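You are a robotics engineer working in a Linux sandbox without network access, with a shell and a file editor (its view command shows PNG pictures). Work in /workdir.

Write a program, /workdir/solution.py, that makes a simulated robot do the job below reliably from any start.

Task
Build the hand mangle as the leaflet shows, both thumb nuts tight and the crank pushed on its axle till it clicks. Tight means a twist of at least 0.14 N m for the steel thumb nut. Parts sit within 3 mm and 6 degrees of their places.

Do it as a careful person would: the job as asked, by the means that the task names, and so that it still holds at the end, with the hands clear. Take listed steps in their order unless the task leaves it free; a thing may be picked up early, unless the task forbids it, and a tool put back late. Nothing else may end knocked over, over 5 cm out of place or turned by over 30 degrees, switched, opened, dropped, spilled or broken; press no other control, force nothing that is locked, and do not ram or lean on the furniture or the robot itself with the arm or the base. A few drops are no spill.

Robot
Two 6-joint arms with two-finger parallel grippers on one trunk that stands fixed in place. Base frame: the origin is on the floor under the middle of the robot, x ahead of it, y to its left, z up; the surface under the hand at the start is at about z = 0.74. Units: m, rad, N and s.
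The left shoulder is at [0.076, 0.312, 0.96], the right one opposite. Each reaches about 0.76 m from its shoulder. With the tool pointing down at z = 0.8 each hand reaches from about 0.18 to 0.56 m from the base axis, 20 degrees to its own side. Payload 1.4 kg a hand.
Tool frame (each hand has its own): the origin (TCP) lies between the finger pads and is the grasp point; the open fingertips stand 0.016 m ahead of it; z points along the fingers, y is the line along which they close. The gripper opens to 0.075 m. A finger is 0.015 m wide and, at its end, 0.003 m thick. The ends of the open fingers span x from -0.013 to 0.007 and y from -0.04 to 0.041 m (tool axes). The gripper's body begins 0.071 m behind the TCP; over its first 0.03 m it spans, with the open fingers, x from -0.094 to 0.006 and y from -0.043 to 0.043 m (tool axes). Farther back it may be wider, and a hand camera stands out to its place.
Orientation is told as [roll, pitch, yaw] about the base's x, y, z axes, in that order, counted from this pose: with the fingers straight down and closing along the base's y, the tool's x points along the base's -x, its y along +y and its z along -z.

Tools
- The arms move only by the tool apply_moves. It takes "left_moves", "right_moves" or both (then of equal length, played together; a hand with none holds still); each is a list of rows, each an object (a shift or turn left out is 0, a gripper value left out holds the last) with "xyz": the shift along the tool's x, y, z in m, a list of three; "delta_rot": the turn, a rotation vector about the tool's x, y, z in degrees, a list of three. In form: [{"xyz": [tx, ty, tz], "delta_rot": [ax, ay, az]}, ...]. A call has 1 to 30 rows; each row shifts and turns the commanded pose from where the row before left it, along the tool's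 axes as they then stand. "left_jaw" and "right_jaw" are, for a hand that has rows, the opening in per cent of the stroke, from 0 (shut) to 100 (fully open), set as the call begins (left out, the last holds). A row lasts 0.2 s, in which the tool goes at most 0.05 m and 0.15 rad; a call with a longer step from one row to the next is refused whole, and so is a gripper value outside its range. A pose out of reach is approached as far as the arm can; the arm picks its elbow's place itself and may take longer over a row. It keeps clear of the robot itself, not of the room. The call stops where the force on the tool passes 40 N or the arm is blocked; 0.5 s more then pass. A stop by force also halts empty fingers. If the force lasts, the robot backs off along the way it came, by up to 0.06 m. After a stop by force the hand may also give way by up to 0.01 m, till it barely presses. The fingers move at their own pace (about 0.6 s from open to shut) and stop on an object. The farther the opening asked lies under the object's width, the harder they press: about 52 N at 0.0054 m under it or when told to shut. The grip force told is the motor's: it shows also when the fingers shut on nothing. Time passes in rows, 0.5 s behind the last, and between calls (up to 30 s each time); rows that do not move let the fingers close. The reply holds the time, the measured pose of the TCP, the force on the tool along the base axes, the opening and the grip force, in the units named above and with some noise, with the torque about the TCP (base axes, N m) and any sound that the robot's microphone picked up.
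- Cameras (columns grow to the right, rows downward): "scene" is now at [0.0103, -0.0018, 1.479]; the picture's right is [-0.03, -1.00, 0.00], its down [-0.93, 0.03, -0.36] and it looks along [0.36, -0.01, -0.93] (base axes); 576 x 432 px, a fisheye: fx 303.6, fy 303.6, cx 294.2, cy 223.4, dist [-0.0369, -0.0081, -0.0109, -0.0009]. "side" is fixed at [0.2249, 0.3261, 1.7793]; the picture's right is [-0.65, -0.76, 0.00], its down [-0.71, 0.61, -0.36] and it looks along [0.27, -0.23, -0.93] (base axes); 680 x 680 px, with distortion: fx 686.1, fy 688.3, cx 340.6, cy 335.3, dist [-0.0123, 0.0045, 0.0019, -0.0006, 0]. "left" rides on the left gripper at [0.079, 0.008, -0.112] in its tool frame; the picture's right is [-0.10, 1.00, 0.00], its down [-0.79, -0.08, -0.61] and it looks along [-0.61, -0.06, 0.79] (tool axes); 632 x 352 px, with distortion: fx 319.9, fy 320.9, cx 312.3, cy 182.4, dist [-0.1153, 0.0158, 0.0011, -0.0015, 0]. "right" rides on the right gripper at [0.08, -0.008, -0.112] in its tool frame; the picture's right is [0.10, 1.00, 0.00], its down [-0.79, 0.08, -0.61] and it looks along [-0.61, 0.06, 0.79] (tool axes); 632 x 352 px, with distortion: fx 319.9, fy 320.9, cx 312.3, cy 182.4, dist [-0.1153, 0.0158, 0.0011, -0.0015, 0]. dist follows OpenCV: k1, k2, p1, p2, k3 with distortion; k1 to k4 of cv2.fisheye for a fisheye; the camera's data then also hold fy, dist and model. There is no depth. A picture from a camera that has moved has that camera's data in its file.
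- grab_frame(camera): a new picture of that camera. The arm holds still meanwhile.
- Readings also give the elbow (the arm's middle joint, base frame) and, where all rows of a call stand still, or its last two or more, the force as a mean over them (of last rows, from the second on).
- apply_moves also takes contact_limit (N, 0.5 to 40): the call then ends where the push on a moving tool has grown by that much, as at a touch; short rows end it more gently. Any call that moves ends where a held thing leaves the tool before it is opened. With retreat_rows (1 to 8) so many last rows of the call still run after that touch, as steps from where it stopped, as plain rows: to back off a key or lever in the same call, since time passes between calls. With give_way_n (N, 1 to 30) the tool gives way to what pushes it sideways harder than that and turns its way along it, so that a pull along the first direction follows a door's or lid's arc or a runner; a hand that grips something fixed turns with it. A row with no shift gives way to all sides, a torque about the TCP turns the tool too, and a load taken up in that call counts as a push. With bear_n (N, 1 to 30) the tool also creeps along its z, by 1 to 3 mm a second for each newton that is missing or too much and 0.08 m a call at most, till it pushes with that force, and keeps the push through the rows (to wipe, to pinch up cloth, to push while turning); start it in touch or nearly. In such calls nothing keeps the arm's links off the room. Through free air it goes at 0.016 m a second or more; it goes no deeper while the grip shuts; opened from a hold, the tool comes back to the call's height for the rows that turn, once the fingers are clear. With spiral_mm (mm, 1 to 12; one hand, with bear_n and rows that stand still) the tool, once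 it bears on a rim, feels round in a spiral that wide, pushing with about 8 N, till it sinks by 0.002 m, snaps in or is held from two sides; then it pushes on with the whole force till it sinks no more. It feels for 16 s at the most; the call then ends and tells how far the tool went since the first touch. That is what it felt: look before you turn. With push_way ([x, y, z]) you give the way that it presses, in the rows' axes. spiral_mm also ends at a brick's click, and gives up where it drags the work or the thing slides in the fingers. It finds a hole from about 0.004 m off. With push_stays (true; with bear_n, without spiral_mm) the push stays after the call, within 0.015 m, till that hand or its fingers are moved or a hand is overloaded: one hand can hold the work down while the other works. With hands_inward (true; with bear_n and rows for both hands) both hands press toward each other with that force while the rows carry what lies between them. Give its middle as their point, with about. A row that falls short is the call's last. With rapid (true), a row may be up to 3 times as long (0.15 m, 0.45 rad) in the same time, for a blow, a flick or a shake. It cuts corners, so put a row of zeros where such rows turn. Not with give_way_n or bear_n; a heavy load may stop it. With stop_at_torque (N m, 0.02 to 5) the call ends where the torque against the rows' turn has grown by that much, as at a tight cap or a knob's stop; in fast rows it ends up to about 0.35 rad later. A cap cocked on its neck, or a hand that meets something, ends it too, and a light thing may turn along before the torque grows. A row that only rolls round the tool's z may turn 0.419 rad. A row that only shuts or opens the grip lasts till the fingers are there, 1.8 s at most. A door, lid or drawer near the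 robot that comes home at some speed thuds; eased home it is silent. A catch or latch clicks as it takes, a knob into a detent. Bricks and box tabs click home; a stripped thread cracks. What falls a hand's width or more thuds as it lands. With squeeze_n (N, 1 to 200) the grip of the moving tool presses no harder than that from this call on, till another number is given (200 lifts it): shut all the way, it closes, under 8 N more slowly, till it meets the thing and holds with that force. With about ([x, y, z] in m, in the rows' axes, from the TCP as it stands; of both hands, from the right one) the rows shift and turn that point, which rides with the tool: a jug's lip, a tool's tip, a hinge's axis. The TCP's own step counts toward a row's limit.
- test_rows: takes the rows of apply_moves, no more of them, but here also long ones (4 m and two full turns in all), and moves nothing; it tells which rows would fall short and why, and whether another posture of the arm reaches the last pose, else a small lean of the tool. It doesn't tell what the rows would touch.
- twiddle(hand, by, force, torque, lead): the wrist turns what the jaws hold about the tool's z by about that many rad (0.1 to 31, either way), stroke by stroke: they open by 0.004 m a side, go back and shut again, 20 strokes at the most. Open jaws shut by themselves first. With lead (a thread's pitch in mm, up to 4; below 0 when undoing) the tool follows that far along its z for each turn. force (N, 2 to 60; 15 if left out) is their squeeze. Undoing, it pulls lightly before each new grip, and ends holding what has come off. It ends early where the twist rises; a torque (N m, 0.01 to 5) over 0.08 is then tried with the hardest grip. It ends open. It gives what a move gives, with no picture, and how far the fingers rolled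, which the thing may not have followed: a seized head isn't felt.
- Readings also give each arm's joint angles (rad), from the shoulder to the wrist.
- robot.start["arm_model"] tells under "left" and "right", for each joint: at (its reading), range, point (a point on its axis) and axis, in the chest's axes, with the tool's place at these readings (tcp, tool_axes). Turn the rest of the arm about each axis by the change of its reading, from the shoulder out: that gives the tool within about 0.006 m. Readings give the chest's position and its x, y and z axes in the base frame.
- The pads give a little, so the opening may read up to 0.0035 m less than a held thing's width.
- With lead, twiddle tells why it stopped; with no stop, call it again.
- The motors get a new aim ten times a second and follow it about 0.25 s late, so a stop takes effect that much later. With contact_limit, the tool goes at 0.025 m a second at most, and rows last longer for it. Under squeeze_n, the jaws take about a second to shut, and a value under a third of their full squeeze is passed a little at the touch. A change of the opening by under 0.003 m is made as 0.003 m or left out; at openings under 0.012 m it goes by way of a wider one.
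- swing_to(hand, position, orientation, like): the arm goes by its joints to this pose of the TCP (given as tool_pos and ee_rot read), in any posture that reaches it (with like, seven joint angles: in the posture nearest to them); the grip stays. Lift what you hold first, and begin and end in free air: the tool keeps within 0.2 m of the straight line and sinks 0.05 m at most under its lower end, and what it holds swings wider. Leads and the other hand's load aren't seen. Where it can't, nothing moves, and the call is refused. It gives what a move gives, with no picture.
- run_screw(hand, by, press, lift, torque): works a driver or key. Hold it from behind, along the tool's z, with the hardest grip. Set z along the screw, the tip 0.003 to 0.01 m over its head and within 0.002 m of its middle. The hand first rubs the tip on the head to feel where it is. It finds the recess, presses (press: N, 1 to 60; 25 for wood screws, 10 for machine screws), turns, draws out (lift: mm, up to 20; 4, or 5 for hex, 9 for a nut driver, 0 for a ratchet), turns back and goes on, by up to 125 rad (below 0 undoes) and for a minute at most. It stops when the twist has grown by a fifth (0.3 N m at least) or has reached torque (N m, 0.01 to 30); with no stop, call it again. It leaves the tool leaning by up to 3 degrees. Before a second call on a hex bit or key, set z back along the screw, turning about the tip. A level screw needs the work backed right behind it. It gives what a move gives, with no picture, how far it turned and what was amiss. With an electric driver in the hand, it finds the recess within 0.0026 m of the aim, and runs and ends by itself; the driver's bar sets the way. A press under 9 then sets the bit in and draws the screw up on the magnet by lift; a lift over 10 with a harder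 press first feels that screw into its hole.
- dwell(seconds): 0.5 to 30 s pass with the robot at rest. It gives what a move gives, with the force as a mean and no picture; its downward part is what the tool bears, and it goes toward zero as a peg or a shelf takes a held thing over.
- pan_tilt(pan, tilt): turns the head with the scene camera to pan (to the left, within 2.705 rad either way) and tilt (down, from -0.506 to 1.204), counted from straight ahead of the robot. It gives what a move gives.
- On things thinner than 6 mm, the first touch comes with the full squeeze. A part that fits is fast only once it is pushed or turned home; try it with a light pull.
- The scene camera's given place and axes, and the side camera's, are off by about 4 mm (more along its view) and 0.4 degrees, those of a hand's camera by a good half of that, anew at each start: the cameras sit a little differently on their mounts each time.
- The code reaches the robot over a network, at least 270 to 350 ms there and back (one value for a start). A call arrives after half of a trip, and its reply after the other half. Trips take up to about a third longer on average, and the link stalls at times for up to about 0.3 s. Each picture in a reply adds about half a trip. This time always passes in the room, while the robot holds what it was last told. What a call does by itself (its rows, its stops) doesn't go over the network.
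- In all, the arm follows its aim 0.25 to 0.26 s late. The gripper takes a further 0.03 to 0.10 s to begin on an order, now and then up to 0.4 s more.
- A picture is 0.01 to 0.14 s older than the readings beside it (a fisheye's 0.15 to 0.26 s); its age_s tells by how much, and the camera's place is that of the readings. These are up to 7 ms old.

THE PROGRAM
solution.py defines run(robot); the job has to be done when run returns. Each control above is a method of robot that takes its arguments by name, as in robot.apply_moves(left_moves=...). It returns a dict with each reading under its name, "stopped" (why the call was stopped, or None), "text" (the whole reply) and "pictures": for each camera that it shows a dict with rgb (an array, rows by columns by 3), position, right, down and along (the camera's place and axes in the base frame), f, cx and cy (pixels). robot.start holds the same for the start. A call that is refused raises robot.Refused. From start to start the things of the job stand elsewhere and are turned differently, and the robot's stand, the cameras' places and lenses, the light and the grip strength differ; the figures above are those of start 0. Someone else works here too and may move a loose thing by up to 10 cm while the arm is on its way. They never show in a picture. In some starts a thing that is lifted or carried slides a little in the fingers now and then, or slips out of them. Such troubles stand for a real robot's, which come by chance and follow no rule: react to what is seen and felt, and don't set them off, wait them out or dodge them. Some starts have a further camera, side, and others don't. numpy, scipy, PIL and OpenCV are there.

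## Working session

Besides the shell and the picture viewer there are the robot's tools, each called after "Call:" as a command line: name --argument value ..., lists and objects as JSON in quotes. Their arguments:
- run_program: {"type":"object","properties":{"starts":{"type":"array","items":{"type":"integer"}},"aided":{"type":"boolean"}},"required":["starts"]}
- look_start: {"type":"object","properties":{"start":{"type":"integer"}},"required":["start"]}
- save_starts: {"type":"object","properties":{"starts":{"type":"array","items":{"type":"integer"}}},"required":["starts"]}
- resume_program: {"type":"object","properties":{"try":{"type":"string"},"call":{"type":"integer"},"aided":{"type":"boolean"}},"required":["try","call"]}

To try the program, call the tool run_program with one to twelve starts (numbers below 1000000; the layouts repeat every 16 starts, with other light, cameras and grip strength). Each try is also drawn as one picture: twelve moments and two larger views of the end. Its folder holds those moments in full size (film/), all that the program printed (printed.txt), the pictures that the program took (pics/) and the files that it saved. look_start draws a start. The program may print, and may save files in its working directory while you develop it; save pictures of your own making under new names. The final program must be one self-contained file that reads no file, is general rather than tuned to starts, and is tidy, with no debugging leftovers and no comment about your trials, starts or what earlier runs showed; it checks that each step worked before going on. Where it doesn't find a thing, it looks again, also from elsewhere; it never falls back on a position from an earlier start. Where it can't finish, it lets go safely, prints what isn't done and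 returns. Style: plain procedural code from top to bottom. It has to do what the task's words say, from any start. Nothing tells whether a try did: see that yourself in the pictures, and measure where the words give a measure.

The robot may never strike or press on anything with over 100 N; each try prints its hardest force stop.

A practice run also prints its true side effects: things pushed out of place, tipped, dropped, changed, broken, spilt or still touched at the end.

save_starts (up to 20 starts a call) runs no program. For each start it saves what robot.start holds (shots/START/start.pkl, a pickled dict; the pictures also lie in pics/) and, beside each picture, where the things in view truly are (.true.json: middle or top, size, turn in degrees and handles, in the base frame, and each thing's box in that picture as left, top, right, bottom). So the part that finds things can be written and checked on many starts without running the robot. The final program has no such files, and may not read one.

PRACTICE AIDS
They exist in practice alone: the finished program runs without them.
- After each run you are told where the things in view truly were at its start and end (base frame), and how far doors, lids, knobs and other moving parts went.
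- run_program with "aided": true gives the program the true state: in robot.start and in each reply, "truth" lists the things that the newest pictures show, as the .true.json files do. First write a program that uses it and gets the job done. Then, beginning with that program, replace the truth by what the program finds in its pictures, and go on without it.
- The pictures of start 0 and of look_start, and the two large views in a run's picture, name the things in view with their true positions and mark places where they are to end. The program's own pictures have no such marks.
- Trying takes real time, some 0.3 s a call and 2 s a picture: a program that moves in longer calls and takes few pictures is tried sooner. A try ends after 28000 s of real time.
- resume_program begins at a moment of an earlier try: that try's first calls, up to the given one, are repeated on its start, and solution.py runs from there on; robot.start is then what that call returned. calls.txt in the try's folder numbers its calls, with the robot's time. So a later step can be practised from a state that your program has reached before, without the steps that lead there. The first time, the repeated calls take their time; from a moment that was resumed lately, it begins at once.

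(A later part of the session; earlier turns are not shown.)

```bash
cd /workdir && wc -l src/*.py && cat mk
```

```text
   152 src/a_geometry.py
   172 src/b_shapes.py
   162 src/c_belief.py
   359 src/d_seeing.py
   333 src/d_spotting.py
   370 src/e_moving.py
   248 src/f_planning.py
    62 src/g_start.py
   180 src/h_handling.py
    73 src/i_pressing.py
    50 src/i_screwing.py
   240 src/j_building.py
    29 src/k_run.py
  2430 total
#!/bin/bash
# ./mk [dev files...]: solution.py = src/*.py (+ dev files); dev/sol.py = src only, for offline tests
cd /workdir
cat src/*.py > dev/sol.py
cat src/*.py "$@" > solution.py
python3 -m py_compile solution.py && wc -l solution.py
```

```bash
cd /workdir && cat src/a_geometry.py src/b_shapes.py
```

```text
"""Builds the hand mangle.

Everything is reckoned in the frame of the work board: the origin lies on the board under the middle of the
mangle's base, x points away from the robot, y along the rollers, z up. Shapes are given in mm, poses in m.
"""
import itertools
import os

os.environ.setdefault("OMP_NUM_THREADS", "1")
os.environ.setdefault("OPENBLAS_NUM_THREADS", "1")

import cv2
import numpy as np
from scipy.spatial import ConvexHull
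from scipy.spatial.transform import Rotation

cv2.setNumThreads(1)
MM = 1e-3
DEG = np.pi / 180
EX, EY, EZ = np.eye(3)


# ---------------------------------------------------------------- poses (single or stacked)

def unit(v):
    return v / np.maximum(np.linalg.norm(v, axis=-1, keepdims=True), 1e-12)


def pose(R=np.eye(3), p=(0, 0, 0)):
    T = np.zeros(np.broadcast_shapes(np.shape(R)[:-2], np.shape(p)[:-1]) + (4, 4))
    T[..., :3, :3], T[..., :3, 3], T[..., 3, 3] = R, p, 1
    return T


def shift(p):
    return pose(p=p)


def at(x=0, y=0, z=0):
    return shift(np.array([x, y, z]) * MM)


def spin(v):
    v = np.array(v, float)
    return pose(Rotation.from_rotvec(v.reshape(-1, 3)).as_matrix().reshape(v.shape[:-1] + (3, 3)))


def turn(axis, angle):
    return spin(np.multiply.outer(angle, axis))


def twist(x):
    return pose(spin(x[..., 3:])[..., :3, :3], x[..., :3])


def untwist(T):
    v = Rotation.from_matrix(T[..., :3, :3].reshape(-1, 3, 3)).as_rotvec()
    return np.concatenate([T[..., :3, 3], v.reshape(T.shape[:-2] + (3,))], -1)


def inv(T):
    R = np.swapaxes(T[..., :3, :3], -1, -2)
    return pose(R, -(R @ T[..., :3, 3:])[..., 0])


def move(T, P):
    P = np.asarray(P)
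    if P.ndim == 1:
        return T[..., :3, :3] @ P + T[..., :3, 3]
    return P @ np.swapaxes(T[..., :3, :3], -1, -2) + T[..., None, :3, 3]


def adjoint(T):
    R, p = T[:3, :3], T[:3, 3]
    return np.block([[R, np.cross(p, R.T).T], [np.zeros((3, 3)), R]])


def bend(a, b):
    """The shortest turn that takes direction a into direction b."""
    axis = np.cross(a, b)
    return turn(unit(axis), np.arctan2(np.linalg.norm(axis), np.dot(a, b)))


def about(point, R):
    return shift(point) @ R @ shift(-np.asarray(point))


def grid(*axes):
    return np.stack(np.meshgrid(*axes, indexing='ij'), -1).reshape(-1, len(axes))


def products(*sets):
    out = np.eye(4)[None]
    for s in sets:
        out = (out[:, None] @ np.reshape(s, (1, -1, 4, 4))).reshape(-1, 4, 4)
    return out


def turns(axis, n):
    return turn(axis, np.arange(n) * 2 * np.pi / n)


# ---------------------------------------------------------------- the arms' kinematics

SIDE = {'left': 1, 'right': -1}
OTHER = {'left': 'right', 'right': 'left'}
DOWN = turn(EY, np.pi)
Q_LOW = np.array([-2.583, -1.535, 0.035, -1.535, 0.035, -2.059])
Q_HIGH = np.array([3.019, 2.059, 3.054, 1.535, 3.106, 2.059])
FLANGE = at(166.3, 0, -44) @ turn(EY, np.pi / 2)


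def chain(hand, q):
    """The frames of elbow, wrist and tool at the joint angles q, in the robot's base frame."""
    s = SIDE[hand]
    upper = at(60, 300 * s, 960) @ turn(EZ, -s * q[..., 0]) @ at(20) @ turn(EY, q[..., 1])
    elbow = upper @ at(z=264) @ turn(EY, q[..., 2] - np.pi / 2)
    wrist = elbow @ at(245, 0, 60) @ turn(EY, q[..., 3])
    return elbow, wrist, wrist @ at(74) @ turn(EZ, s * (q[..., 4] - np.pi / 2)) @ turn(EX, -s * q[..., 5]) @ FLANGE


def forward(hand, q):
    return chain(hand, q)[2]


def inverse(hand, T):
    """Joint angles for the tool poses T, and the room left to the nearest limit (rad; negative: out of reach)."""
    s = SIDE[hand]
    F = T @ inv(FLANGE)
    W = F[..., :3, 3] - [0.06, 0.3 * s, 0.96]
    swing = np.arctan2(W[..., 1], W[..., 0])
    R = turn(EZ, -swing) @ F
    pitch, yaw = np.arctan2(-R[..., 2, 0], R[..., 0, 0]), np.arcsin(R[..., 1, 0].clip(-1, 1))
    roll = np.arctan2(-R[..., 1, 2], R[..., 1, 1])
    r, h = np.hypot(W[..., 0], W[..., 1]) - 0.02 - 0.074 * np.cos(pitch), W[..., 2] + 0.074 * np.sin(pitch)
    a, b = 0.264, np.hypot(0.245, 0.06)
    c = (r * r + h * h - a * a - b * b) / (2 * a * b)
    knee = np.arccos(c.clip(-1, 1))
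    q1 = np.arctan2(r, h) - np.arctan2(b * np.sin(knee), a + b * np.cos(knee))
    q2 = knee + np.arctan2(0.06, 0.245)
    q = np.stack([-s * swing, q1, q2, pitch - q1 - q2 + np.pi / 2, np.pi / 2 + s * yaw, -s * roll], -1)
    return q, np.minimum(np.minimum(q - Q_LOW, Q_HIGH - q).min(-1), (0.97 - c) * 1.5)


def jacobian(hand, q, point=(0, 0, 0)):
    """How a point of the tool shifts and how the tool turns (base axes) with each joint."""
    T = forward(hand, np.asarray(q)[..., None, :] + np.eye(7, 6) * 1e-6) @ shift(point)
    D = T[..., :6, :, :] - T[..., 6:, :, :]
    S = D[..., :3, :3] @ np.swapaxes(T[..., 6:, :3, :3], -1, -2)
    return np.swapaxes(np.concatenate([D[..., :3, 3], S[..., [2, 0, 1], [1, 2, 0]]], -1), -1, -2) / 1e-6


# ---------------------------------------------------------------- shapes, made of convex pieces

GLOSSY = ('steel', 'grey')


def hull(points, colour, blunt=0):
    """A convex piece. The edges of a blunt one are rounded and count for less in a picture."""
    V = np.array(points, float) * MM
    H = ConvexHull(V)
    planes, face = np.unique(H.equations.round(7) + 0., axis=0, return_inverse=True)
    edges = [(*V[np.delete(corners, k)], planes[face[i], :3], planes[face[j], :3])
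             for i, corners in enumerate(H.simplices) for k, j in enumerate(H.neighbors[i])
             if i < j and planes[face[i], :3] @ planes[face[j], :3] < 0.9999]
    V = V[H.vertices]
    mid = (V.min(0) + V.max(0)) / 2
    return dict(V=V, planes=planes, edges=edges, colour=colour, blunt=blunt, faces=H.points[H.simplices],
                mid=mid, radius=np.linalg.norm(V - mid, axis=1).max())


def box(x, y, z, colour, blunt=0):
    return hull(grid(x, y, z), colour, blunt)


def circle(r, h, centre=(0, 0), axis=2, n=28):
    a = np.arange(n) * 2 * np.pi / n
    return np.roll(np.c_[centre[0] + r * np.cos(a), centre[1] + r * np.sin(a), np.full(n, h)], axis + 1, axis=1)


def rod(profile, colour, centre=(0, 0), axis=2):
    return hull(np.vstack([circle(r, h, centre, axis) for r, h in profile]), colour)


def outside(pieces, P):
    """How far the points P lie outside the pieces, at least."""
    return np.min([(P @ c['planes'][:, :3].T + c['planes'][:, 3]).max(-1) for c in pieces], axis=0)


def shape(pieces, holes=(), step=3):
    """Pieces with points along their edges. A row of 'edges' holds place, direction, the two faces' normals,
    weight, sort (0 a corner, 1 a crease, 2 the rim of a hole, 3 a line on a round surface), spacing and gloss."""
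    rows = []
    for c in pieces:
        for a, b, m, n in c['edges']:
            length = np.linalg.norm(b - a)
            count = max(1, round(min(length / MM / step, 6 + length / MM / step / 2)))
            rows += [np.r_[a + (t + .5) / count * (b - a), (b - a) / length, m, n, 1 / (1 + c['blunt']),
                           3 * (m @ n > .93), length / count, c['colour'] in GLOSSY] for t in range(count)]
    E = np.array(rows)
    out, side = unit(E[:, 6:9] + E[:, 9:12]), unit(E[:, 6:9] - E[:, 9:12])
    over, left, right = (outside(pieces, E[:, :3] + 2e-4 * d) < 0 for d in (out, side, -side))
    crease = over & (left != right) & (E[:, 13] == 0)
    E[crease, 13] = 1
    E = E[crease | ~(over | left | right)]
    for r, h, centre, axis, sign in holes:
        C = circle(r, h, centre, axis, 16) * MM
        normal, outward = np.eye(3)[axis] * sign, unit(C - C.mean(0))
        E = np.vstack([E, np.c_[C, np.cross(normal, outward), [normal] * 16, -outward, [[1, 2, r * MM * .4, 0]] * 16]])
    V = np.vstack([c['V'] for c in pieces])
    mid = (V.min(0) + V.max(0)) / 2
    return dict(pieces=pieces, edges=E, V=V, mid=mid, radius=np.linalg.norm(V - mid, axis=1).max())


def skin(pieces, step):
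    """Points all over the pieces' surfaces, about step mm apart."""
    P = [c['V'] for c in pieces]
    for corners in np.concatenate([c['faces'] for c in pieces]):
        n = int(np.linalg.norm(corners - np.roll(corners, 1, 0), axis=1).max() / MM / step * 2) + 1
        w = grid(np.arange(n + 1), np.arange(n + 1))
        w = w[w.sum(1) <= n] / n
        P.append(np.c_[w, 1 - w.sum(1)] @ corners)
    P = np.vstack(P)
    P = P[outside(pieces, P) > -1e-5]
    P = P[np.argsort(-np.linalg.norm(P - P.mean(0), axis=1))]
    return P[np.unique(np.floor(P / MM / step + .5), axis=0, return_index=True)[1]]


BOTH = (1, -1)
BOARD_X, BOARD_Y, TABLE_X, TABLE_Z = (-249, 99), (-384.5, 361.3), -285, -11
FRAME_JIGS, ROLLER_JIGS, APRON_JIG, BAR_JIG = (-20, 55), (341, 277), -255, (-190, -10)
STUD_X, STUD_Y, STUD_TOP, BASE_TOP, FRAME_TOP, SOCKET_X = 17.5, 97, 158, 22, 116, -55


def board_shape():
    P = [box(BOARD_X, BOARD_Y, (TABLE_Z, 0), 'brown')]
    for s in BOTH:
        P += [box((x + 9 * s, x + 15.8 * s), (171, 219), (0, 12), 'wood') for x in FRAME_JIGS]
        P += [box((-65 + 52 * e, -65 + 68 * e), (y + 16.4 * s, y + 21.3 * s), (0, 8), 'wood')
              for y in ROLLER_JIGS for e in BOTH]
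        P += [box((-15 + 61 * s, -15 + 68.6 * s), (-30, 30), (0, 7), 'wood'),
              box((-45, 15), (131.2 * s, 138.7 * s), (0, 7), 'wood'),
              box((-35, 35), (APRON_JIG + 6.6 * s, APRON_JIG + 13.4 * s), (0, 12.2), 'wood')]
    return shape(P, step=4)


def base_shape():
    P = [box((-75, 44), (-129, 129), (0, BASE_TOP), 'wood', 9)]
    for s in BOTH:
        P += [hull([(x, STUD_Y * s + e * y, BASE_TOP + z) for x in (-27, 27)
                    for y, z in ((8.6, 0), (14, 0), (14, 6), (10.4, 6), (8.6, 3))], 'green', 1) for e in BOTH]
        P += [box((28.8 * s, 31.5 * s), (-50, 50), (BASE_TOP, 27), 'wood', 1),
              box((SOCKET_X + 6.7 * s, SOCKET_X + 12.9 * s), (-58, 58), (BASE_TOP, 36), 'wood'),
              box((SOCKET_X - 6.7, SOCKET_X + 6.7), (50.7 * s, 58 * s), (BASE_TOP, 36), 'wood'),
              rod([(3, BASE_TOP), (3, STUD_TOP - 1), (2, STUD_TOP)], 'steel', (STUD_X * s, STUD_Y * s))]
    return shape(P)


def frame_shape():
    P = [box((7.2 * s, 28 * s), (-7.8, 7.8), (0, 94), 'green') for s in BOTH]
    return shape(P + [box((-7.2, 7.2), (-7.8, 7.8), (0, 22), 'green')], [(3.7, 94, (STUD_X, 0), 2, 1)], 2)


def bearing_shape(colour, upper):
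    """An H of two flanges and a web with a V groove; the upper one is upside down and has a pin."""
    P = []
    cheek = ((13, 0), (9.8, 0), (8.5, 3), (8.5, 15.7), (9.8, 18.7), (13, 18.7))
    for s in BOTH:
        parts = [[(s * x, y, z) for y in (-13, 13) for x, z in ((0, 0), (5.3, 0), (6.6, 3), (6.6, 18.7), (0, 12.1))]]
        parts += [[(s * x, e * y, z) for y, z in cheek for x in (13, 6.6 if z else 5.3)] for e in BOTH]
        P += [hull([(x, y, 18.7 - z if upper else z) for x, y, z in part], colour) for part in parts]
    if upper:
        P.append(rod([(4, 18.7), (4, 25.7), (2.5, 27.7)], colour))
    return shape(P, step=1.5)


def roller_shape(colour, long_end):
    return shape([rod([(17, -83), (17, 83)], colour, axis=1)] +
                 [rod([(6, 83 * s), (6, (end - 1.5) * s), (4.5, end * s)], 'steel', axis=1)
                  for s, end in ((1, 115), (-1, long_end))], step=2.5)


def pan_shape():
    P = [box((-26.2, 26.2), (-79.2, 79.2), (0, 1.5), 'grey')]
    for s in BOTH:
        P += [box((26.2 * s, 27.8 * s), (-80.8, 80.8), (0, 18), 'grey'),
              box((-26.2, 26.2), (79.2 * s, 80.8 * s), (0, 18), 'grey')]
    return shape(P)


def finger_shape(s):
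    knuckle = [(x, s * y, -11) for x in (-26, 6.5) for y in (0, 7.5)]
    tip = [(x, s * y, 16) for x in (-6.5, 6.5) for y in (0, 2.8)]
    root = [(x, s * y, z) for x in (-72, 6.5) for y in (4.4, 25) for z in (-53, -62)]
    return shape([hull(tip + knuckle, 'black'), hull(knuckle + root, 'black', 3)])


SHAPES = dict(
    board=board_shape(), base=base_shape(), frame=frame_shape(), pan=pan_shape(),
    lower_bearing=bearing_shape('brass', False), upper_bearing=bearing_shape('black', True),
    lower_roller=roller_shape('cream', 115), upper_roller=roller_shape('blue', 138),
    buffer=shape([rod([(8.9, 0), (10.1, 6), (10.1, 10), (8.9, 16)], 'red')],
                 [(4.6, 16, (0, 0), 2, 1), (4.6, 0, (0, 0), 2, -1)], 1.5),
    bar=shape([box((-27, 27), (-112, 112), (0, 14), 'wood')],
              [(3.8, 14, (STUD_X * s, STUD_Y * s), 2, 1) for s in BOTH]),
    nut=shape([rod([(6, 0), (6, 6)], 'steel'), rod([(12, 6), (12, 17)], 'steel')],
              [(3.3, 17, (0, 0), 2, 1), (3.3, 0, (0, 0), 2, -1)], 1.5),
    apron=shape([box((-6, 6), (-50, 50), (0, 47.5), 'wood'), box((-19.7, 19.7), (-74.7, 74.7), (47.5, 55.7), 'wood', 1)]),
    crank=shape([rod([(12, 0), (12, -21)], 'red', axis=1), box((-11.6, 11.6), (-18.4, -11.7), (-71.4, -9.6), 'red', 1),
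                 rod([(12, -18.4), (12, -58), (10, -60)], 'wood', (-60, 0), 1)], [(7.6, 0, (0, 0), 1, 1)], 2))
FINGERS = {s: finger_shape(s) for s in BOTH}
PALM = shape([box((-94, 8), (-48, 48), (-101, -64), 'black')], step=50)
WRIST = shape([rod([(40, -101), (52, -150), (52, -260)], 'black', (-44, 0)), box((0, 100), (-18, 18), (-140, -104), 'black')], step=900)
FOREARM = shape([hull([(x, y, x / 4 + z) for x in (-40, 290) for y in (-48, 48) for z in (-55, 55)], 'white')], step=900)
HAND_ZONE = shape([box((-130, 135), (-88, 88), (-290, -65), 'white'),
                   hull([*grid((-130, 45), (-88, 88), [-65]), *grid((-40, 40), (-70, 70), [45])], 'white')], step=900)
LEAFLET = hull([(x + z * .25, y, z) for x in (122, 300) for y in (-290, 330) for z in (-11, 320)], 'white')
ROOM = shape([box((-280, 900), (-900, 900), (-60, TABLE_Z), 'wood'), LEAFLET,
              box((-280, 400), (-900, -500), (-11, 45), 'white')], step=900)
UNKNOWN = shape([box((-290, 120), (-460, 400), (-11, 35), 'white')], step=900)
TRUNK = shape([box((-200, 155), (-375, 375), (820, 890), 'black'), box((-200, 70), (-80, 80), (0, 1600), 'black')] +
              [box((0, 125), (245 * s, 355 * s), (890, 1010), 'black') for s in BOTH], step=900)
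```

```bash
cd /workdir && cat src/c_belief.py && sed -n 1,200p src/d_seeing.py
```

```text
# ---------------------------------------------------------------- what is known: one Kalman filter
# Its state holds where the robot stands, how each arm and camera differs from its readings, and where each
# thing lies. A thing's pose is given on the board or, while it is held, in the tool.

KINDS = dict(base='base', pan='pan', frame_1='frame', frame_2='frame', lower_bearing_1='lower_bearing',
             lower_bearing_2='lower_bearing', lower_roller='lower_roller', upper_roller='upper_roller',
             upper_bearing_1='upper_bearing', upper_bearing_2='upper_bearing', buffer_1='buffer', buffer_2='buffer',
             bar='bar', nut_1='nut', nut_2='nut', apron='apron', crank='crank')
AXIS = dict(nut=EZ, buffer=EZ, lower_roller=EY, upper_roller=EY)
SKIN = {kind: skin(SHAPES[kind]['pieces'], max(5, SHAPES[kind]['radius'] / MM / 10)) for kind in set(KINDS.values())}
ARM_TERMS = dict(zero=([0] * 6, [15, 25, 25, 45, 45, 45]), flex=([0, -12, -5, -35, -80, 0], [1, 15, 15, 30, 60, 40]),
                 play=([-2, -1, 0, 0, -1, -.5], [1.5] * 6), mount=([0] * 6, [9, 5, 5, 6, 12, 2]),
                 eye=([0] * 6, [3, 3, 3, 4, 4, 4]), drift=([0] * 6, [.8, .8, .8, 2.5, 2.5, 2.5]))
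SLOT = {key: np.arange(6) + 6 * i for i, key in
        enumerate(['stand', 'head', *itertools.product(SIDE, ARM_TERMS), *KINDS])}
SAG = np.array([2, 2, -4, 12, 1, 8]) * 1e-3
DRAG = np.array([7, 20, 13, 10, 10, 10]) * 1e-3
STIFFNESS = np.array([80, 80, 80, 13, 10, 10])
WEIGHT_AT = np.array([-40, 0, -100]) * MM
world = {}
things = {}
arms = {}
album = []


def begin(start):
    """Sets up the filter from the first readings."""
    n = 6 * len(SLOT)
    world.update(X=np.zeros(n), P=np.eye(n) * 1e-6, stand=at(-550, 0, -751), home=None, last={}, misses=[], clicks=0, stopped=False)
    things.clear()
    album.clear()
    for hand in SIDE:
        tool = read_tool(start, hand)
        q = inverse(hand, tool)[0]
        arms[hand] = dict(q=q, aim=q, seen_at=q, opening=start[hand + '_opening'], lag=np.array([SAG + DRAG, SAG - DRAG]),
                          sighted=False, adrift=False, busy=False, lens=start['pictures'][hand],
                          eye=inv(tool) @ read_camera(start['pictures'][hand]))
        for term, (mean, spread) in ARM_TERMS.items():
            forget((hand, term), np.array(spread) * 1e-3)
            world['X'][SLOT[hand, term]] = np.array(mean) * 1e-3


def read_tool(reply, hand):
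    return pose(Rotation.from_euler('xyz', reply[hand + '_ee_rot']).as_matrix(), reply[hand + '_tool_pos']) @ DOWN


def read_camera(picture):
    u, _, v = np.linalg.svd(np.array([picture['right'], picture['down'], picture['along']], float).T)
    return pose(u @ v, picture['position'])


def spread(mm, mrad):
    return np.r_[np.ones(3) * mm, np.ones(3) * mrad] * 1e-3


def forget(key, sigma):
    i = SLOT[key]
    world['X'][i] = world['P'][i] = world['P'][:, i] = 0
    world['P'][i, i] = np.square(sigma)


def loosen(key, sigma):
    world['P'][SLOT[key], SLOT[key]] += np.square(sigma)


def own_doubt(kind, T, sigma):
    """The covariance of a shape's twist, from the spread of its middle along the axes that T is given in."""
    A = adjoint(pose(T[:3, :3].T, SHAPES[kind]['mid']))
    return A @ np.diag(np.square(sigma)) @ A.T


def unsettle(name, sigma):
    """Allows for a thing having moved, along the axes of the board or of the hand that holds it."""
    world['P'][np.ix_(SLOT[name], SLOT[name])] += own_doubt(KINDS[name], own_pose(name), sigma)


def put(name, T, sigma, hand=None, seat=None):
    """Takes a thing to be at T; sigma is along the axes of the board, or of the hand that holds it.
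    A thing that is built in also has its seat."""
    things[name] = dict(T=T, hand=hand, seat=seat)
    if not hand:
        world['last'][name] = T
    forget(name, sigma)
    world['P'][np.ix_(SLOT[name], SLOT[name])] = own_doubt(KINDS[name], T, sigma)


def stand(X=None):
    """The robot's base frame on the board."""
    return twist((world['X'] if X is None else X)[..., SLOT['stand']]) @ world['stand']


def table():
    """The place where the board was found, seen from where it is now."""
    return at() if world['home'] is None else stand() @ inv(world['home'])


def arm_frame(hand, X):
    shoulder = at(60, 300 * SIDE[hand], 960)
    return stand(X) @ shoulder @ twist(X[..., SLOT[hand, 'mount']]) @ inv(shoulder)


def joint_error(hand, q, lag, X):
    lever = jacobian(hand, q, WEIGHT_AT)[..., 2, :]
    return X[..., SLOT[hand, 'zero']] + X[..., SLOT[hand, 'flex']] * lever + X[..., SLOT[hand, 'play']] * np.tanh(lag / .003)


def tool(hand, q=None, X=None):
    """Where the tool truly is when the joints read q."""
    X, arm = world['X'] if X is None else X, arms[hand]
    q = arm['q'] if q is None else q
    true = q + joint_error(hand, q, arm['aim'] - arm['q'], X)
    return arm_frame(hand, X) @ forward(hand, true) @ twist(X[..., SLOT[hand, 'drift']])


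def joints(hand, T, exact=True):
    """The joint readings that bring the tool to T, and the room left to the joints' limits."""
    X, arm = world['X'], arms[hand]
    true, room = inverse(hand, inv(arm_frame(hand, X)) @ T @ inv(twist(X[SLOT[hand, 'drift']])))
    q = true - joint_error(hand, arm['q'], arm['aim'] - arm['q'], X)
    if exact:
        q = true - joint_error(hand, q, arm['aim'] - arm['q'], X)
    return q, np.minimum(np.minimum(q - Q_LOW, Q_HIGH - q).min(-1), room + .05)


def own_pose(name, X=None):
    return things[name]['T'] @ twist((world['X'] if X is None else X)[SLOT[name]])


def where(name):
    hand = things[name]['hand']
    return tool(hand) @ own_pose(name) if hand else own_pose(name)


def held(hand):
    return next((name for name, thing in things.items() if thing['hand'] == hand), None)


def lost():
    """Where the things were last that are missing now; they may still be there."""
    return {name: T for name, T in world['last'].items() if name not in things}


def built_in():
    return [name for name, thing in things.items() if thing['seat'] is not None]


def jolt(mm):
    """Allows for a shift of the base in its jig, with all that is built on it."""
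    A = np.zeros((len(world['X']), 6))
    for name in {'base', *built_in()} & things.keys():
        A[SLOT[name]] = adjoint(inv(own_pose(name))) * np.array([1, 1, 0, 0, 0, 7]) * mm * MM
    world['P'] += A @ A.T


def shape_of(name):
    return SHAPES[KINDS[name]]


def middle(name):
    return move(where(name), shape_of(name)['mid'])


# ---------------------------------------------------------------- fitting shapes to a picture's edges

FINGER_NAMES = ('finger_1', 'finger_2')


def project(pic, P):
    """Points in the camera's frame to pixels."""
    z = np.maximum(P[..., 2], 1e-3)
    x, y, d = P[..., 0] / z, P[..., 1] / z, pic['dist']
    r2 = x * x + y * y
    if pic['model'] == 'fisheye':
        r = np.sqrt(r2) + 1e-9
        t = np.arctan(r)
        s = t * np.polyval([d[3], d[2], d[1], d[0], 1], t * t) / r
        u, v = x * s, y * s
    else:
        r2 = np.minimum(r2, 2.5)
        s = 1 + r2 * (d[0] + r2 * (d[1] + r2 * d[4]))
        u, v = x * s + 2 * d[2] * x * y + d[3] * (r2 + 2 * x * x), y * s + d[2] * (r2 + 2 * y * y) + 2 * d[3] * x * y
    return np.stack([pic['f'] * u + pic['cx'], pic['fy'] * v + pic['cy']], -1)


def in_picture(pic, P, border=3):
    uv, size = project(pic, P), np.array(pic['rgb'].shape[1::-1])
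    return (P[..., 2] > .02) & ((uv > border) & (uv < size - 1 - border)).all(-1)


def sample(image, uv):
    flat = uv.reshape(-1, 2).astype(np.float32)
    padded = np.vstack([flat, np.zeros((1000 - len(flat) % 1000, 2), np.float32)]).reshape(-1, 1000, 2)
    values = cv2.remap(image, padded, None, cv2.INTER_LINEAR, borderMode=cv2.BORDER_REPLICATE)
    return values.reshape(padded.size // 2, -1)[:len(flat)].reshape(*uv.shape[:-1], *image.shape[2:])


def camera(pic, X=None):
    X, hand = world['X'] if X is None else X, pic['hand']
    if 'view' in pic:
        return pic['view']
    if hand:
        return tool(hand, X=X) @ arms[hand]['eye'] @ twist(X[..., SLOT[hand, 'eye']])
    return stand(X) @ pic['read'] @ twist(X[..., SLOT['head']])


def camera_on(pic, carrier, X):
    """The camera's pose on the board (carrier None) or in a hand's tool."""
    if carrier is None:
        return camera(pic, X)
    if carrier == pic['hand']:
        return arms[carrier]['eye'] @ twist(X[..., SLOT[carrier, 'eye']])
    return inv(tool(carrier, X=X)) @ camera(pic, X)


def carrier_of(pic, name):
    return pic['hand'] if name in FINGER_NAMES else things[name]['hand'] if name in things else None


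def bodies(pic, X=None):
    """All that a picture may show: name -> (shape, pose in the camera's frame)."""
    X, hand = world['X'] if X is None else X, pic['hand']
    seen = {carrier: inv(camera_on(pic, carrier, X)) for carrier in {None, hand, *(thing['hand'] for thing in things.values())}}
    out = {'board': (SHAPES['board'], seen[None])}
    if hand:
        out['palm'] = (PALM, seen[hand])
        out.update({name: (FINGERS[s], seen[hand] @ shift(EY * s * pic['opening'] / 2)) for name, s in zip(FINGER_NAMES, BOTH)})
    out.update({('arm', k): (body, seen[None] @ T) for k, (body, T) in enumerate(pic['other_arm'])})
    out.update({name: (shape_of(name), seen[None] @ T) for name, T in lost().items()})
    out.update({name: (shape_of(name), seen[thing['hand']] @ own_pose(name, X)) for name, thing in things.items()})
    return out


def hidden(P, posed):
    """Which points (camera's frame) lie behind one of the posed shapes."""
    distance = np.linalg.norm(P, axis=1)
    rays, out = P / distance[:, None], np.zeros(len(P), bool)
    for body, M in posed:
        for c in body['pieces']:
            mid = move(M, c['mid'])
            near = np.flatnonzero(~out & (mid @ mid - (rays @ mid) ** 2 < c['radius'] ** 2))
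            if len(near):
                normals = c['planes'][:, :3] @ M[:3, :3].T
                slope = rays[near] @ normals.T
                t = (normals @ M[:3, 3] - c['planes'][:, 3] - 8e-5) / np.where(np.abs(slope) < 1e-9, 1e-9, slope)
                enter, leave = np.where(slope < 0, t, 0).max(1), np.where(slope >= 0, t, 9).min(1)
                out[near[enter < np.minimum(leave, distance[near])]] = True
    return out


def facing_edges(body, eye):
    """The edge points that face an eye (shape's frame)."""
    E = body['edges']
    ray = unit(eye - E[:, :3])
    a, b = (ray * E[:, 6:9]).sum(1), (ray * E[:, 9:12]).sum(1)
    low, high = np.minimum(a, b), np.maximum(a, b)
    return np.flatnonzero(np.choose(E[:, 13].astype(int), [(high > 0) & ((low < 0) | (low > .08)), low > 0, a > .2, a * b < 0]))


def edge_weight(E, eye):
    """An outline counts for more than an edge between two faces in view."""
    ray = eye - E[:, :3]
    return E[:, 12] * np.where(np.minimum((ray * E[:, 6:9]).sum(1), (ray * E[:, 9:12]).sum(1)) > 0, .5, 1)


def lit(upward):
    """Glossy steel stands out where it faces up; elsewhere it mirrors what it lies on."""
    return np.clip(.15 + 2 * upward, .15, 1)


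def visible_edges(pic, posed, names):
    found = {}
    for name in names:
        body, M = posed[name]
        i = facing_edges(body, inv(M)[:3, 3])
        C = move(M, body['edges'][i, :3])
        inside = in_picture(pic, C)
        found[name] = i[inside], C[inside]
    covered = hidden(np.vstack([C for i, C in found.values()]), posed.values())
    parts = np.split(covered, np.cumsum([len(i) for i, C in found.values()]))
    return {name: i[~part] for (name, (i, C)), part in zip(found.items(), parts) if (~part).sum() > 5}


def edge_geometry(pic, body, M, i):
    """For edge points: pixel, normal in the picture, how a twist of the shape moves them along it, and weight."""
    E = body['edges'][i]
    C = move(M, E[:, :3])
    uv = project(pic, C)
    D = np.stack([project(pic, C + 1e-5 * M[:3, k]) - uv for k in range(3)], 2) / 1e-5
    tangent = np.einsum('nij,nj->ni', D, E[:, 3:6])
    normal = unit(tangent)[:, ::-1] * [1, -1]
    g = np.einsum('ni,nij->nj', normal, D)
    weight = edge_weight(E, inv(M)[:3, 3]) * np.minimum(np.linalg.norm(tangent, axis=1) * E[:, 14] / 3, 1)
    weight *= lit(unit(E[:, 6:9] + E[:, 9:12]) @ (pic['up'] @ M[:3, :3]) + 2 * (1 - E[:, 15]))
    return uv, normal, np.c_[g, np.cross(E[:, :3], g)], weight


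def find_edges(pic, uv, normal, reach):
    """The offset along the normal to the likeliest edge within reach pixels, and how sure it is."""
    s = np.arange(-reach - 1.5, reach + 1.6, .5)
    across = np.array([-1.2, 0, 1.2])[:, None] * (normal[:, ::-1] * [1, -1])[:, None, None]
    line = sample(np.float32(pic['rgb']), uv[:, None, None] + s[:, None, None] * normal[:, None, None] + across).mean(2)
    step = np.linalg.norm(line[:, 3:] - line[:, :-3], axis=2)
    contrast = step / np.sqrt((line[:, 3:] + line[:, :-3]).mean(2) / 2 + 20)
    s = (s[3:] + s[:-3]) / 2
    peak = (step[:, 1:-1] >= step[:, :-2]) & (step[:, 1:-1] > step[:, 2:])
    score = peak * np.sqrt(contrast[:, 1:-1]) * np.exp(-(s[1:-1] / reach) ** 2)
    rows, k = np.arange(len(uv)), score.argmax(1) + 1
    sure = np.clip((contrast[rows, k] - .35) / 1.5, 0, 1) * peak.any(1)
    # an edge's true place shows in the light itself, not in the picture's gamma-coded values
    light = (line + 8) ** 2
    step = np.linalg.norm(light[:, 3:] - light[:, :-3], axis=2)
    near = (k[:, None] + [-1, 0, 1]).clip(1, len(s) - 2)
    k = near[rows, step[rows[:, None], near].argmax(1)]
    a, b, c = step[rows, k - 1], step[rows, k], step[rows, k + 1]
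    return s[k] + (.25 * (a - c) / np.minimum(a - 2 * b + c, -1e-6)).clip(-.5, .5), sure


def edge_terms(pic, body, M, i, reach):
    uv, normal, J, weight = edge_geometry(pic, body, M, i)
    # edges that run a rarer way say more about whether the shape is there
    common = (normal @ ((normal.T * weight) @ normal) * normal).sum(1) / (weight.sum() + 1e-9)
    return (J, *find_edges(pic, uv, normal, reach), weight, weight / (common + .15))


def edge_evidence(terms, x, reach):
    """Robust normal equations of edge terms at the twist x, and the share of the edges that is matched."""
    J, offset, sure, weight, share = terms
    miss = offset - J @ x
    w = sure * weight / (1 + (miss * 4 / reach) ** 2) ** 2 / (reach / 2) ** 2
    return J.T @ (J * w[:, None]), J.T @ (w * offset), share @ ((sure > .12) * np.exp(-(miss / .8) ** 2)) / (share.sum() + 1e-9)


def insight(pic, name):
    """How much a picture can tell about a thing's twist."""
    posed = bodies(pic)
    seen = visible_edges(pic, posed, [name])
    if not seen:
        return np.zeros((6, 6))
    uv, normal, J, weight = edge_geometry(pic, *posed[name], seen[name])
    return J.T @ (J * weight[:, None])


def camera_slopes(pic, carrier, X):
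    """How the camera's twist on a carrier depends on the state."""
    keys = ['stand', 'head'] + [(hand, term) for hand in {pic['hand'], carrier} - {None} for term in ARM_TERMS]
    used, slopes = np.concatenate([SLOT[key] for key in keys]), np.zeros((6, len(X)))
    slopes[:, used] = untwist(inv(camera_on(pic, carrier, X)) @ camera_on(pic, carrier, X + np.eye(len(X))[used] * 1e-6)).T / 1e-6
    return slopes


def fit_all(pic, X, names, reaches):
    """One iterated update of the filter, begun at X. Returns state, information and (match, amount) per thing."""
    prior = np.linalg.inv(world['P'])
    slopes = {carrier: camera_slopes(pic, carrier, X) for carrier in {carrier_of(pic, name) for name in names}}
    H, matches = prior, {}
    for k, reach in enumerate(reaches):
        posed, blocks = bodies(pic, X), {}
        if k % 2 == 0:
            seen = visible_edges(pic, posed, names)
        for name, i in seen.items():
            body, M = posed[name]
            A = -adjoint(inv(M)) @ slopes[carrier_of(pic, name)]
```

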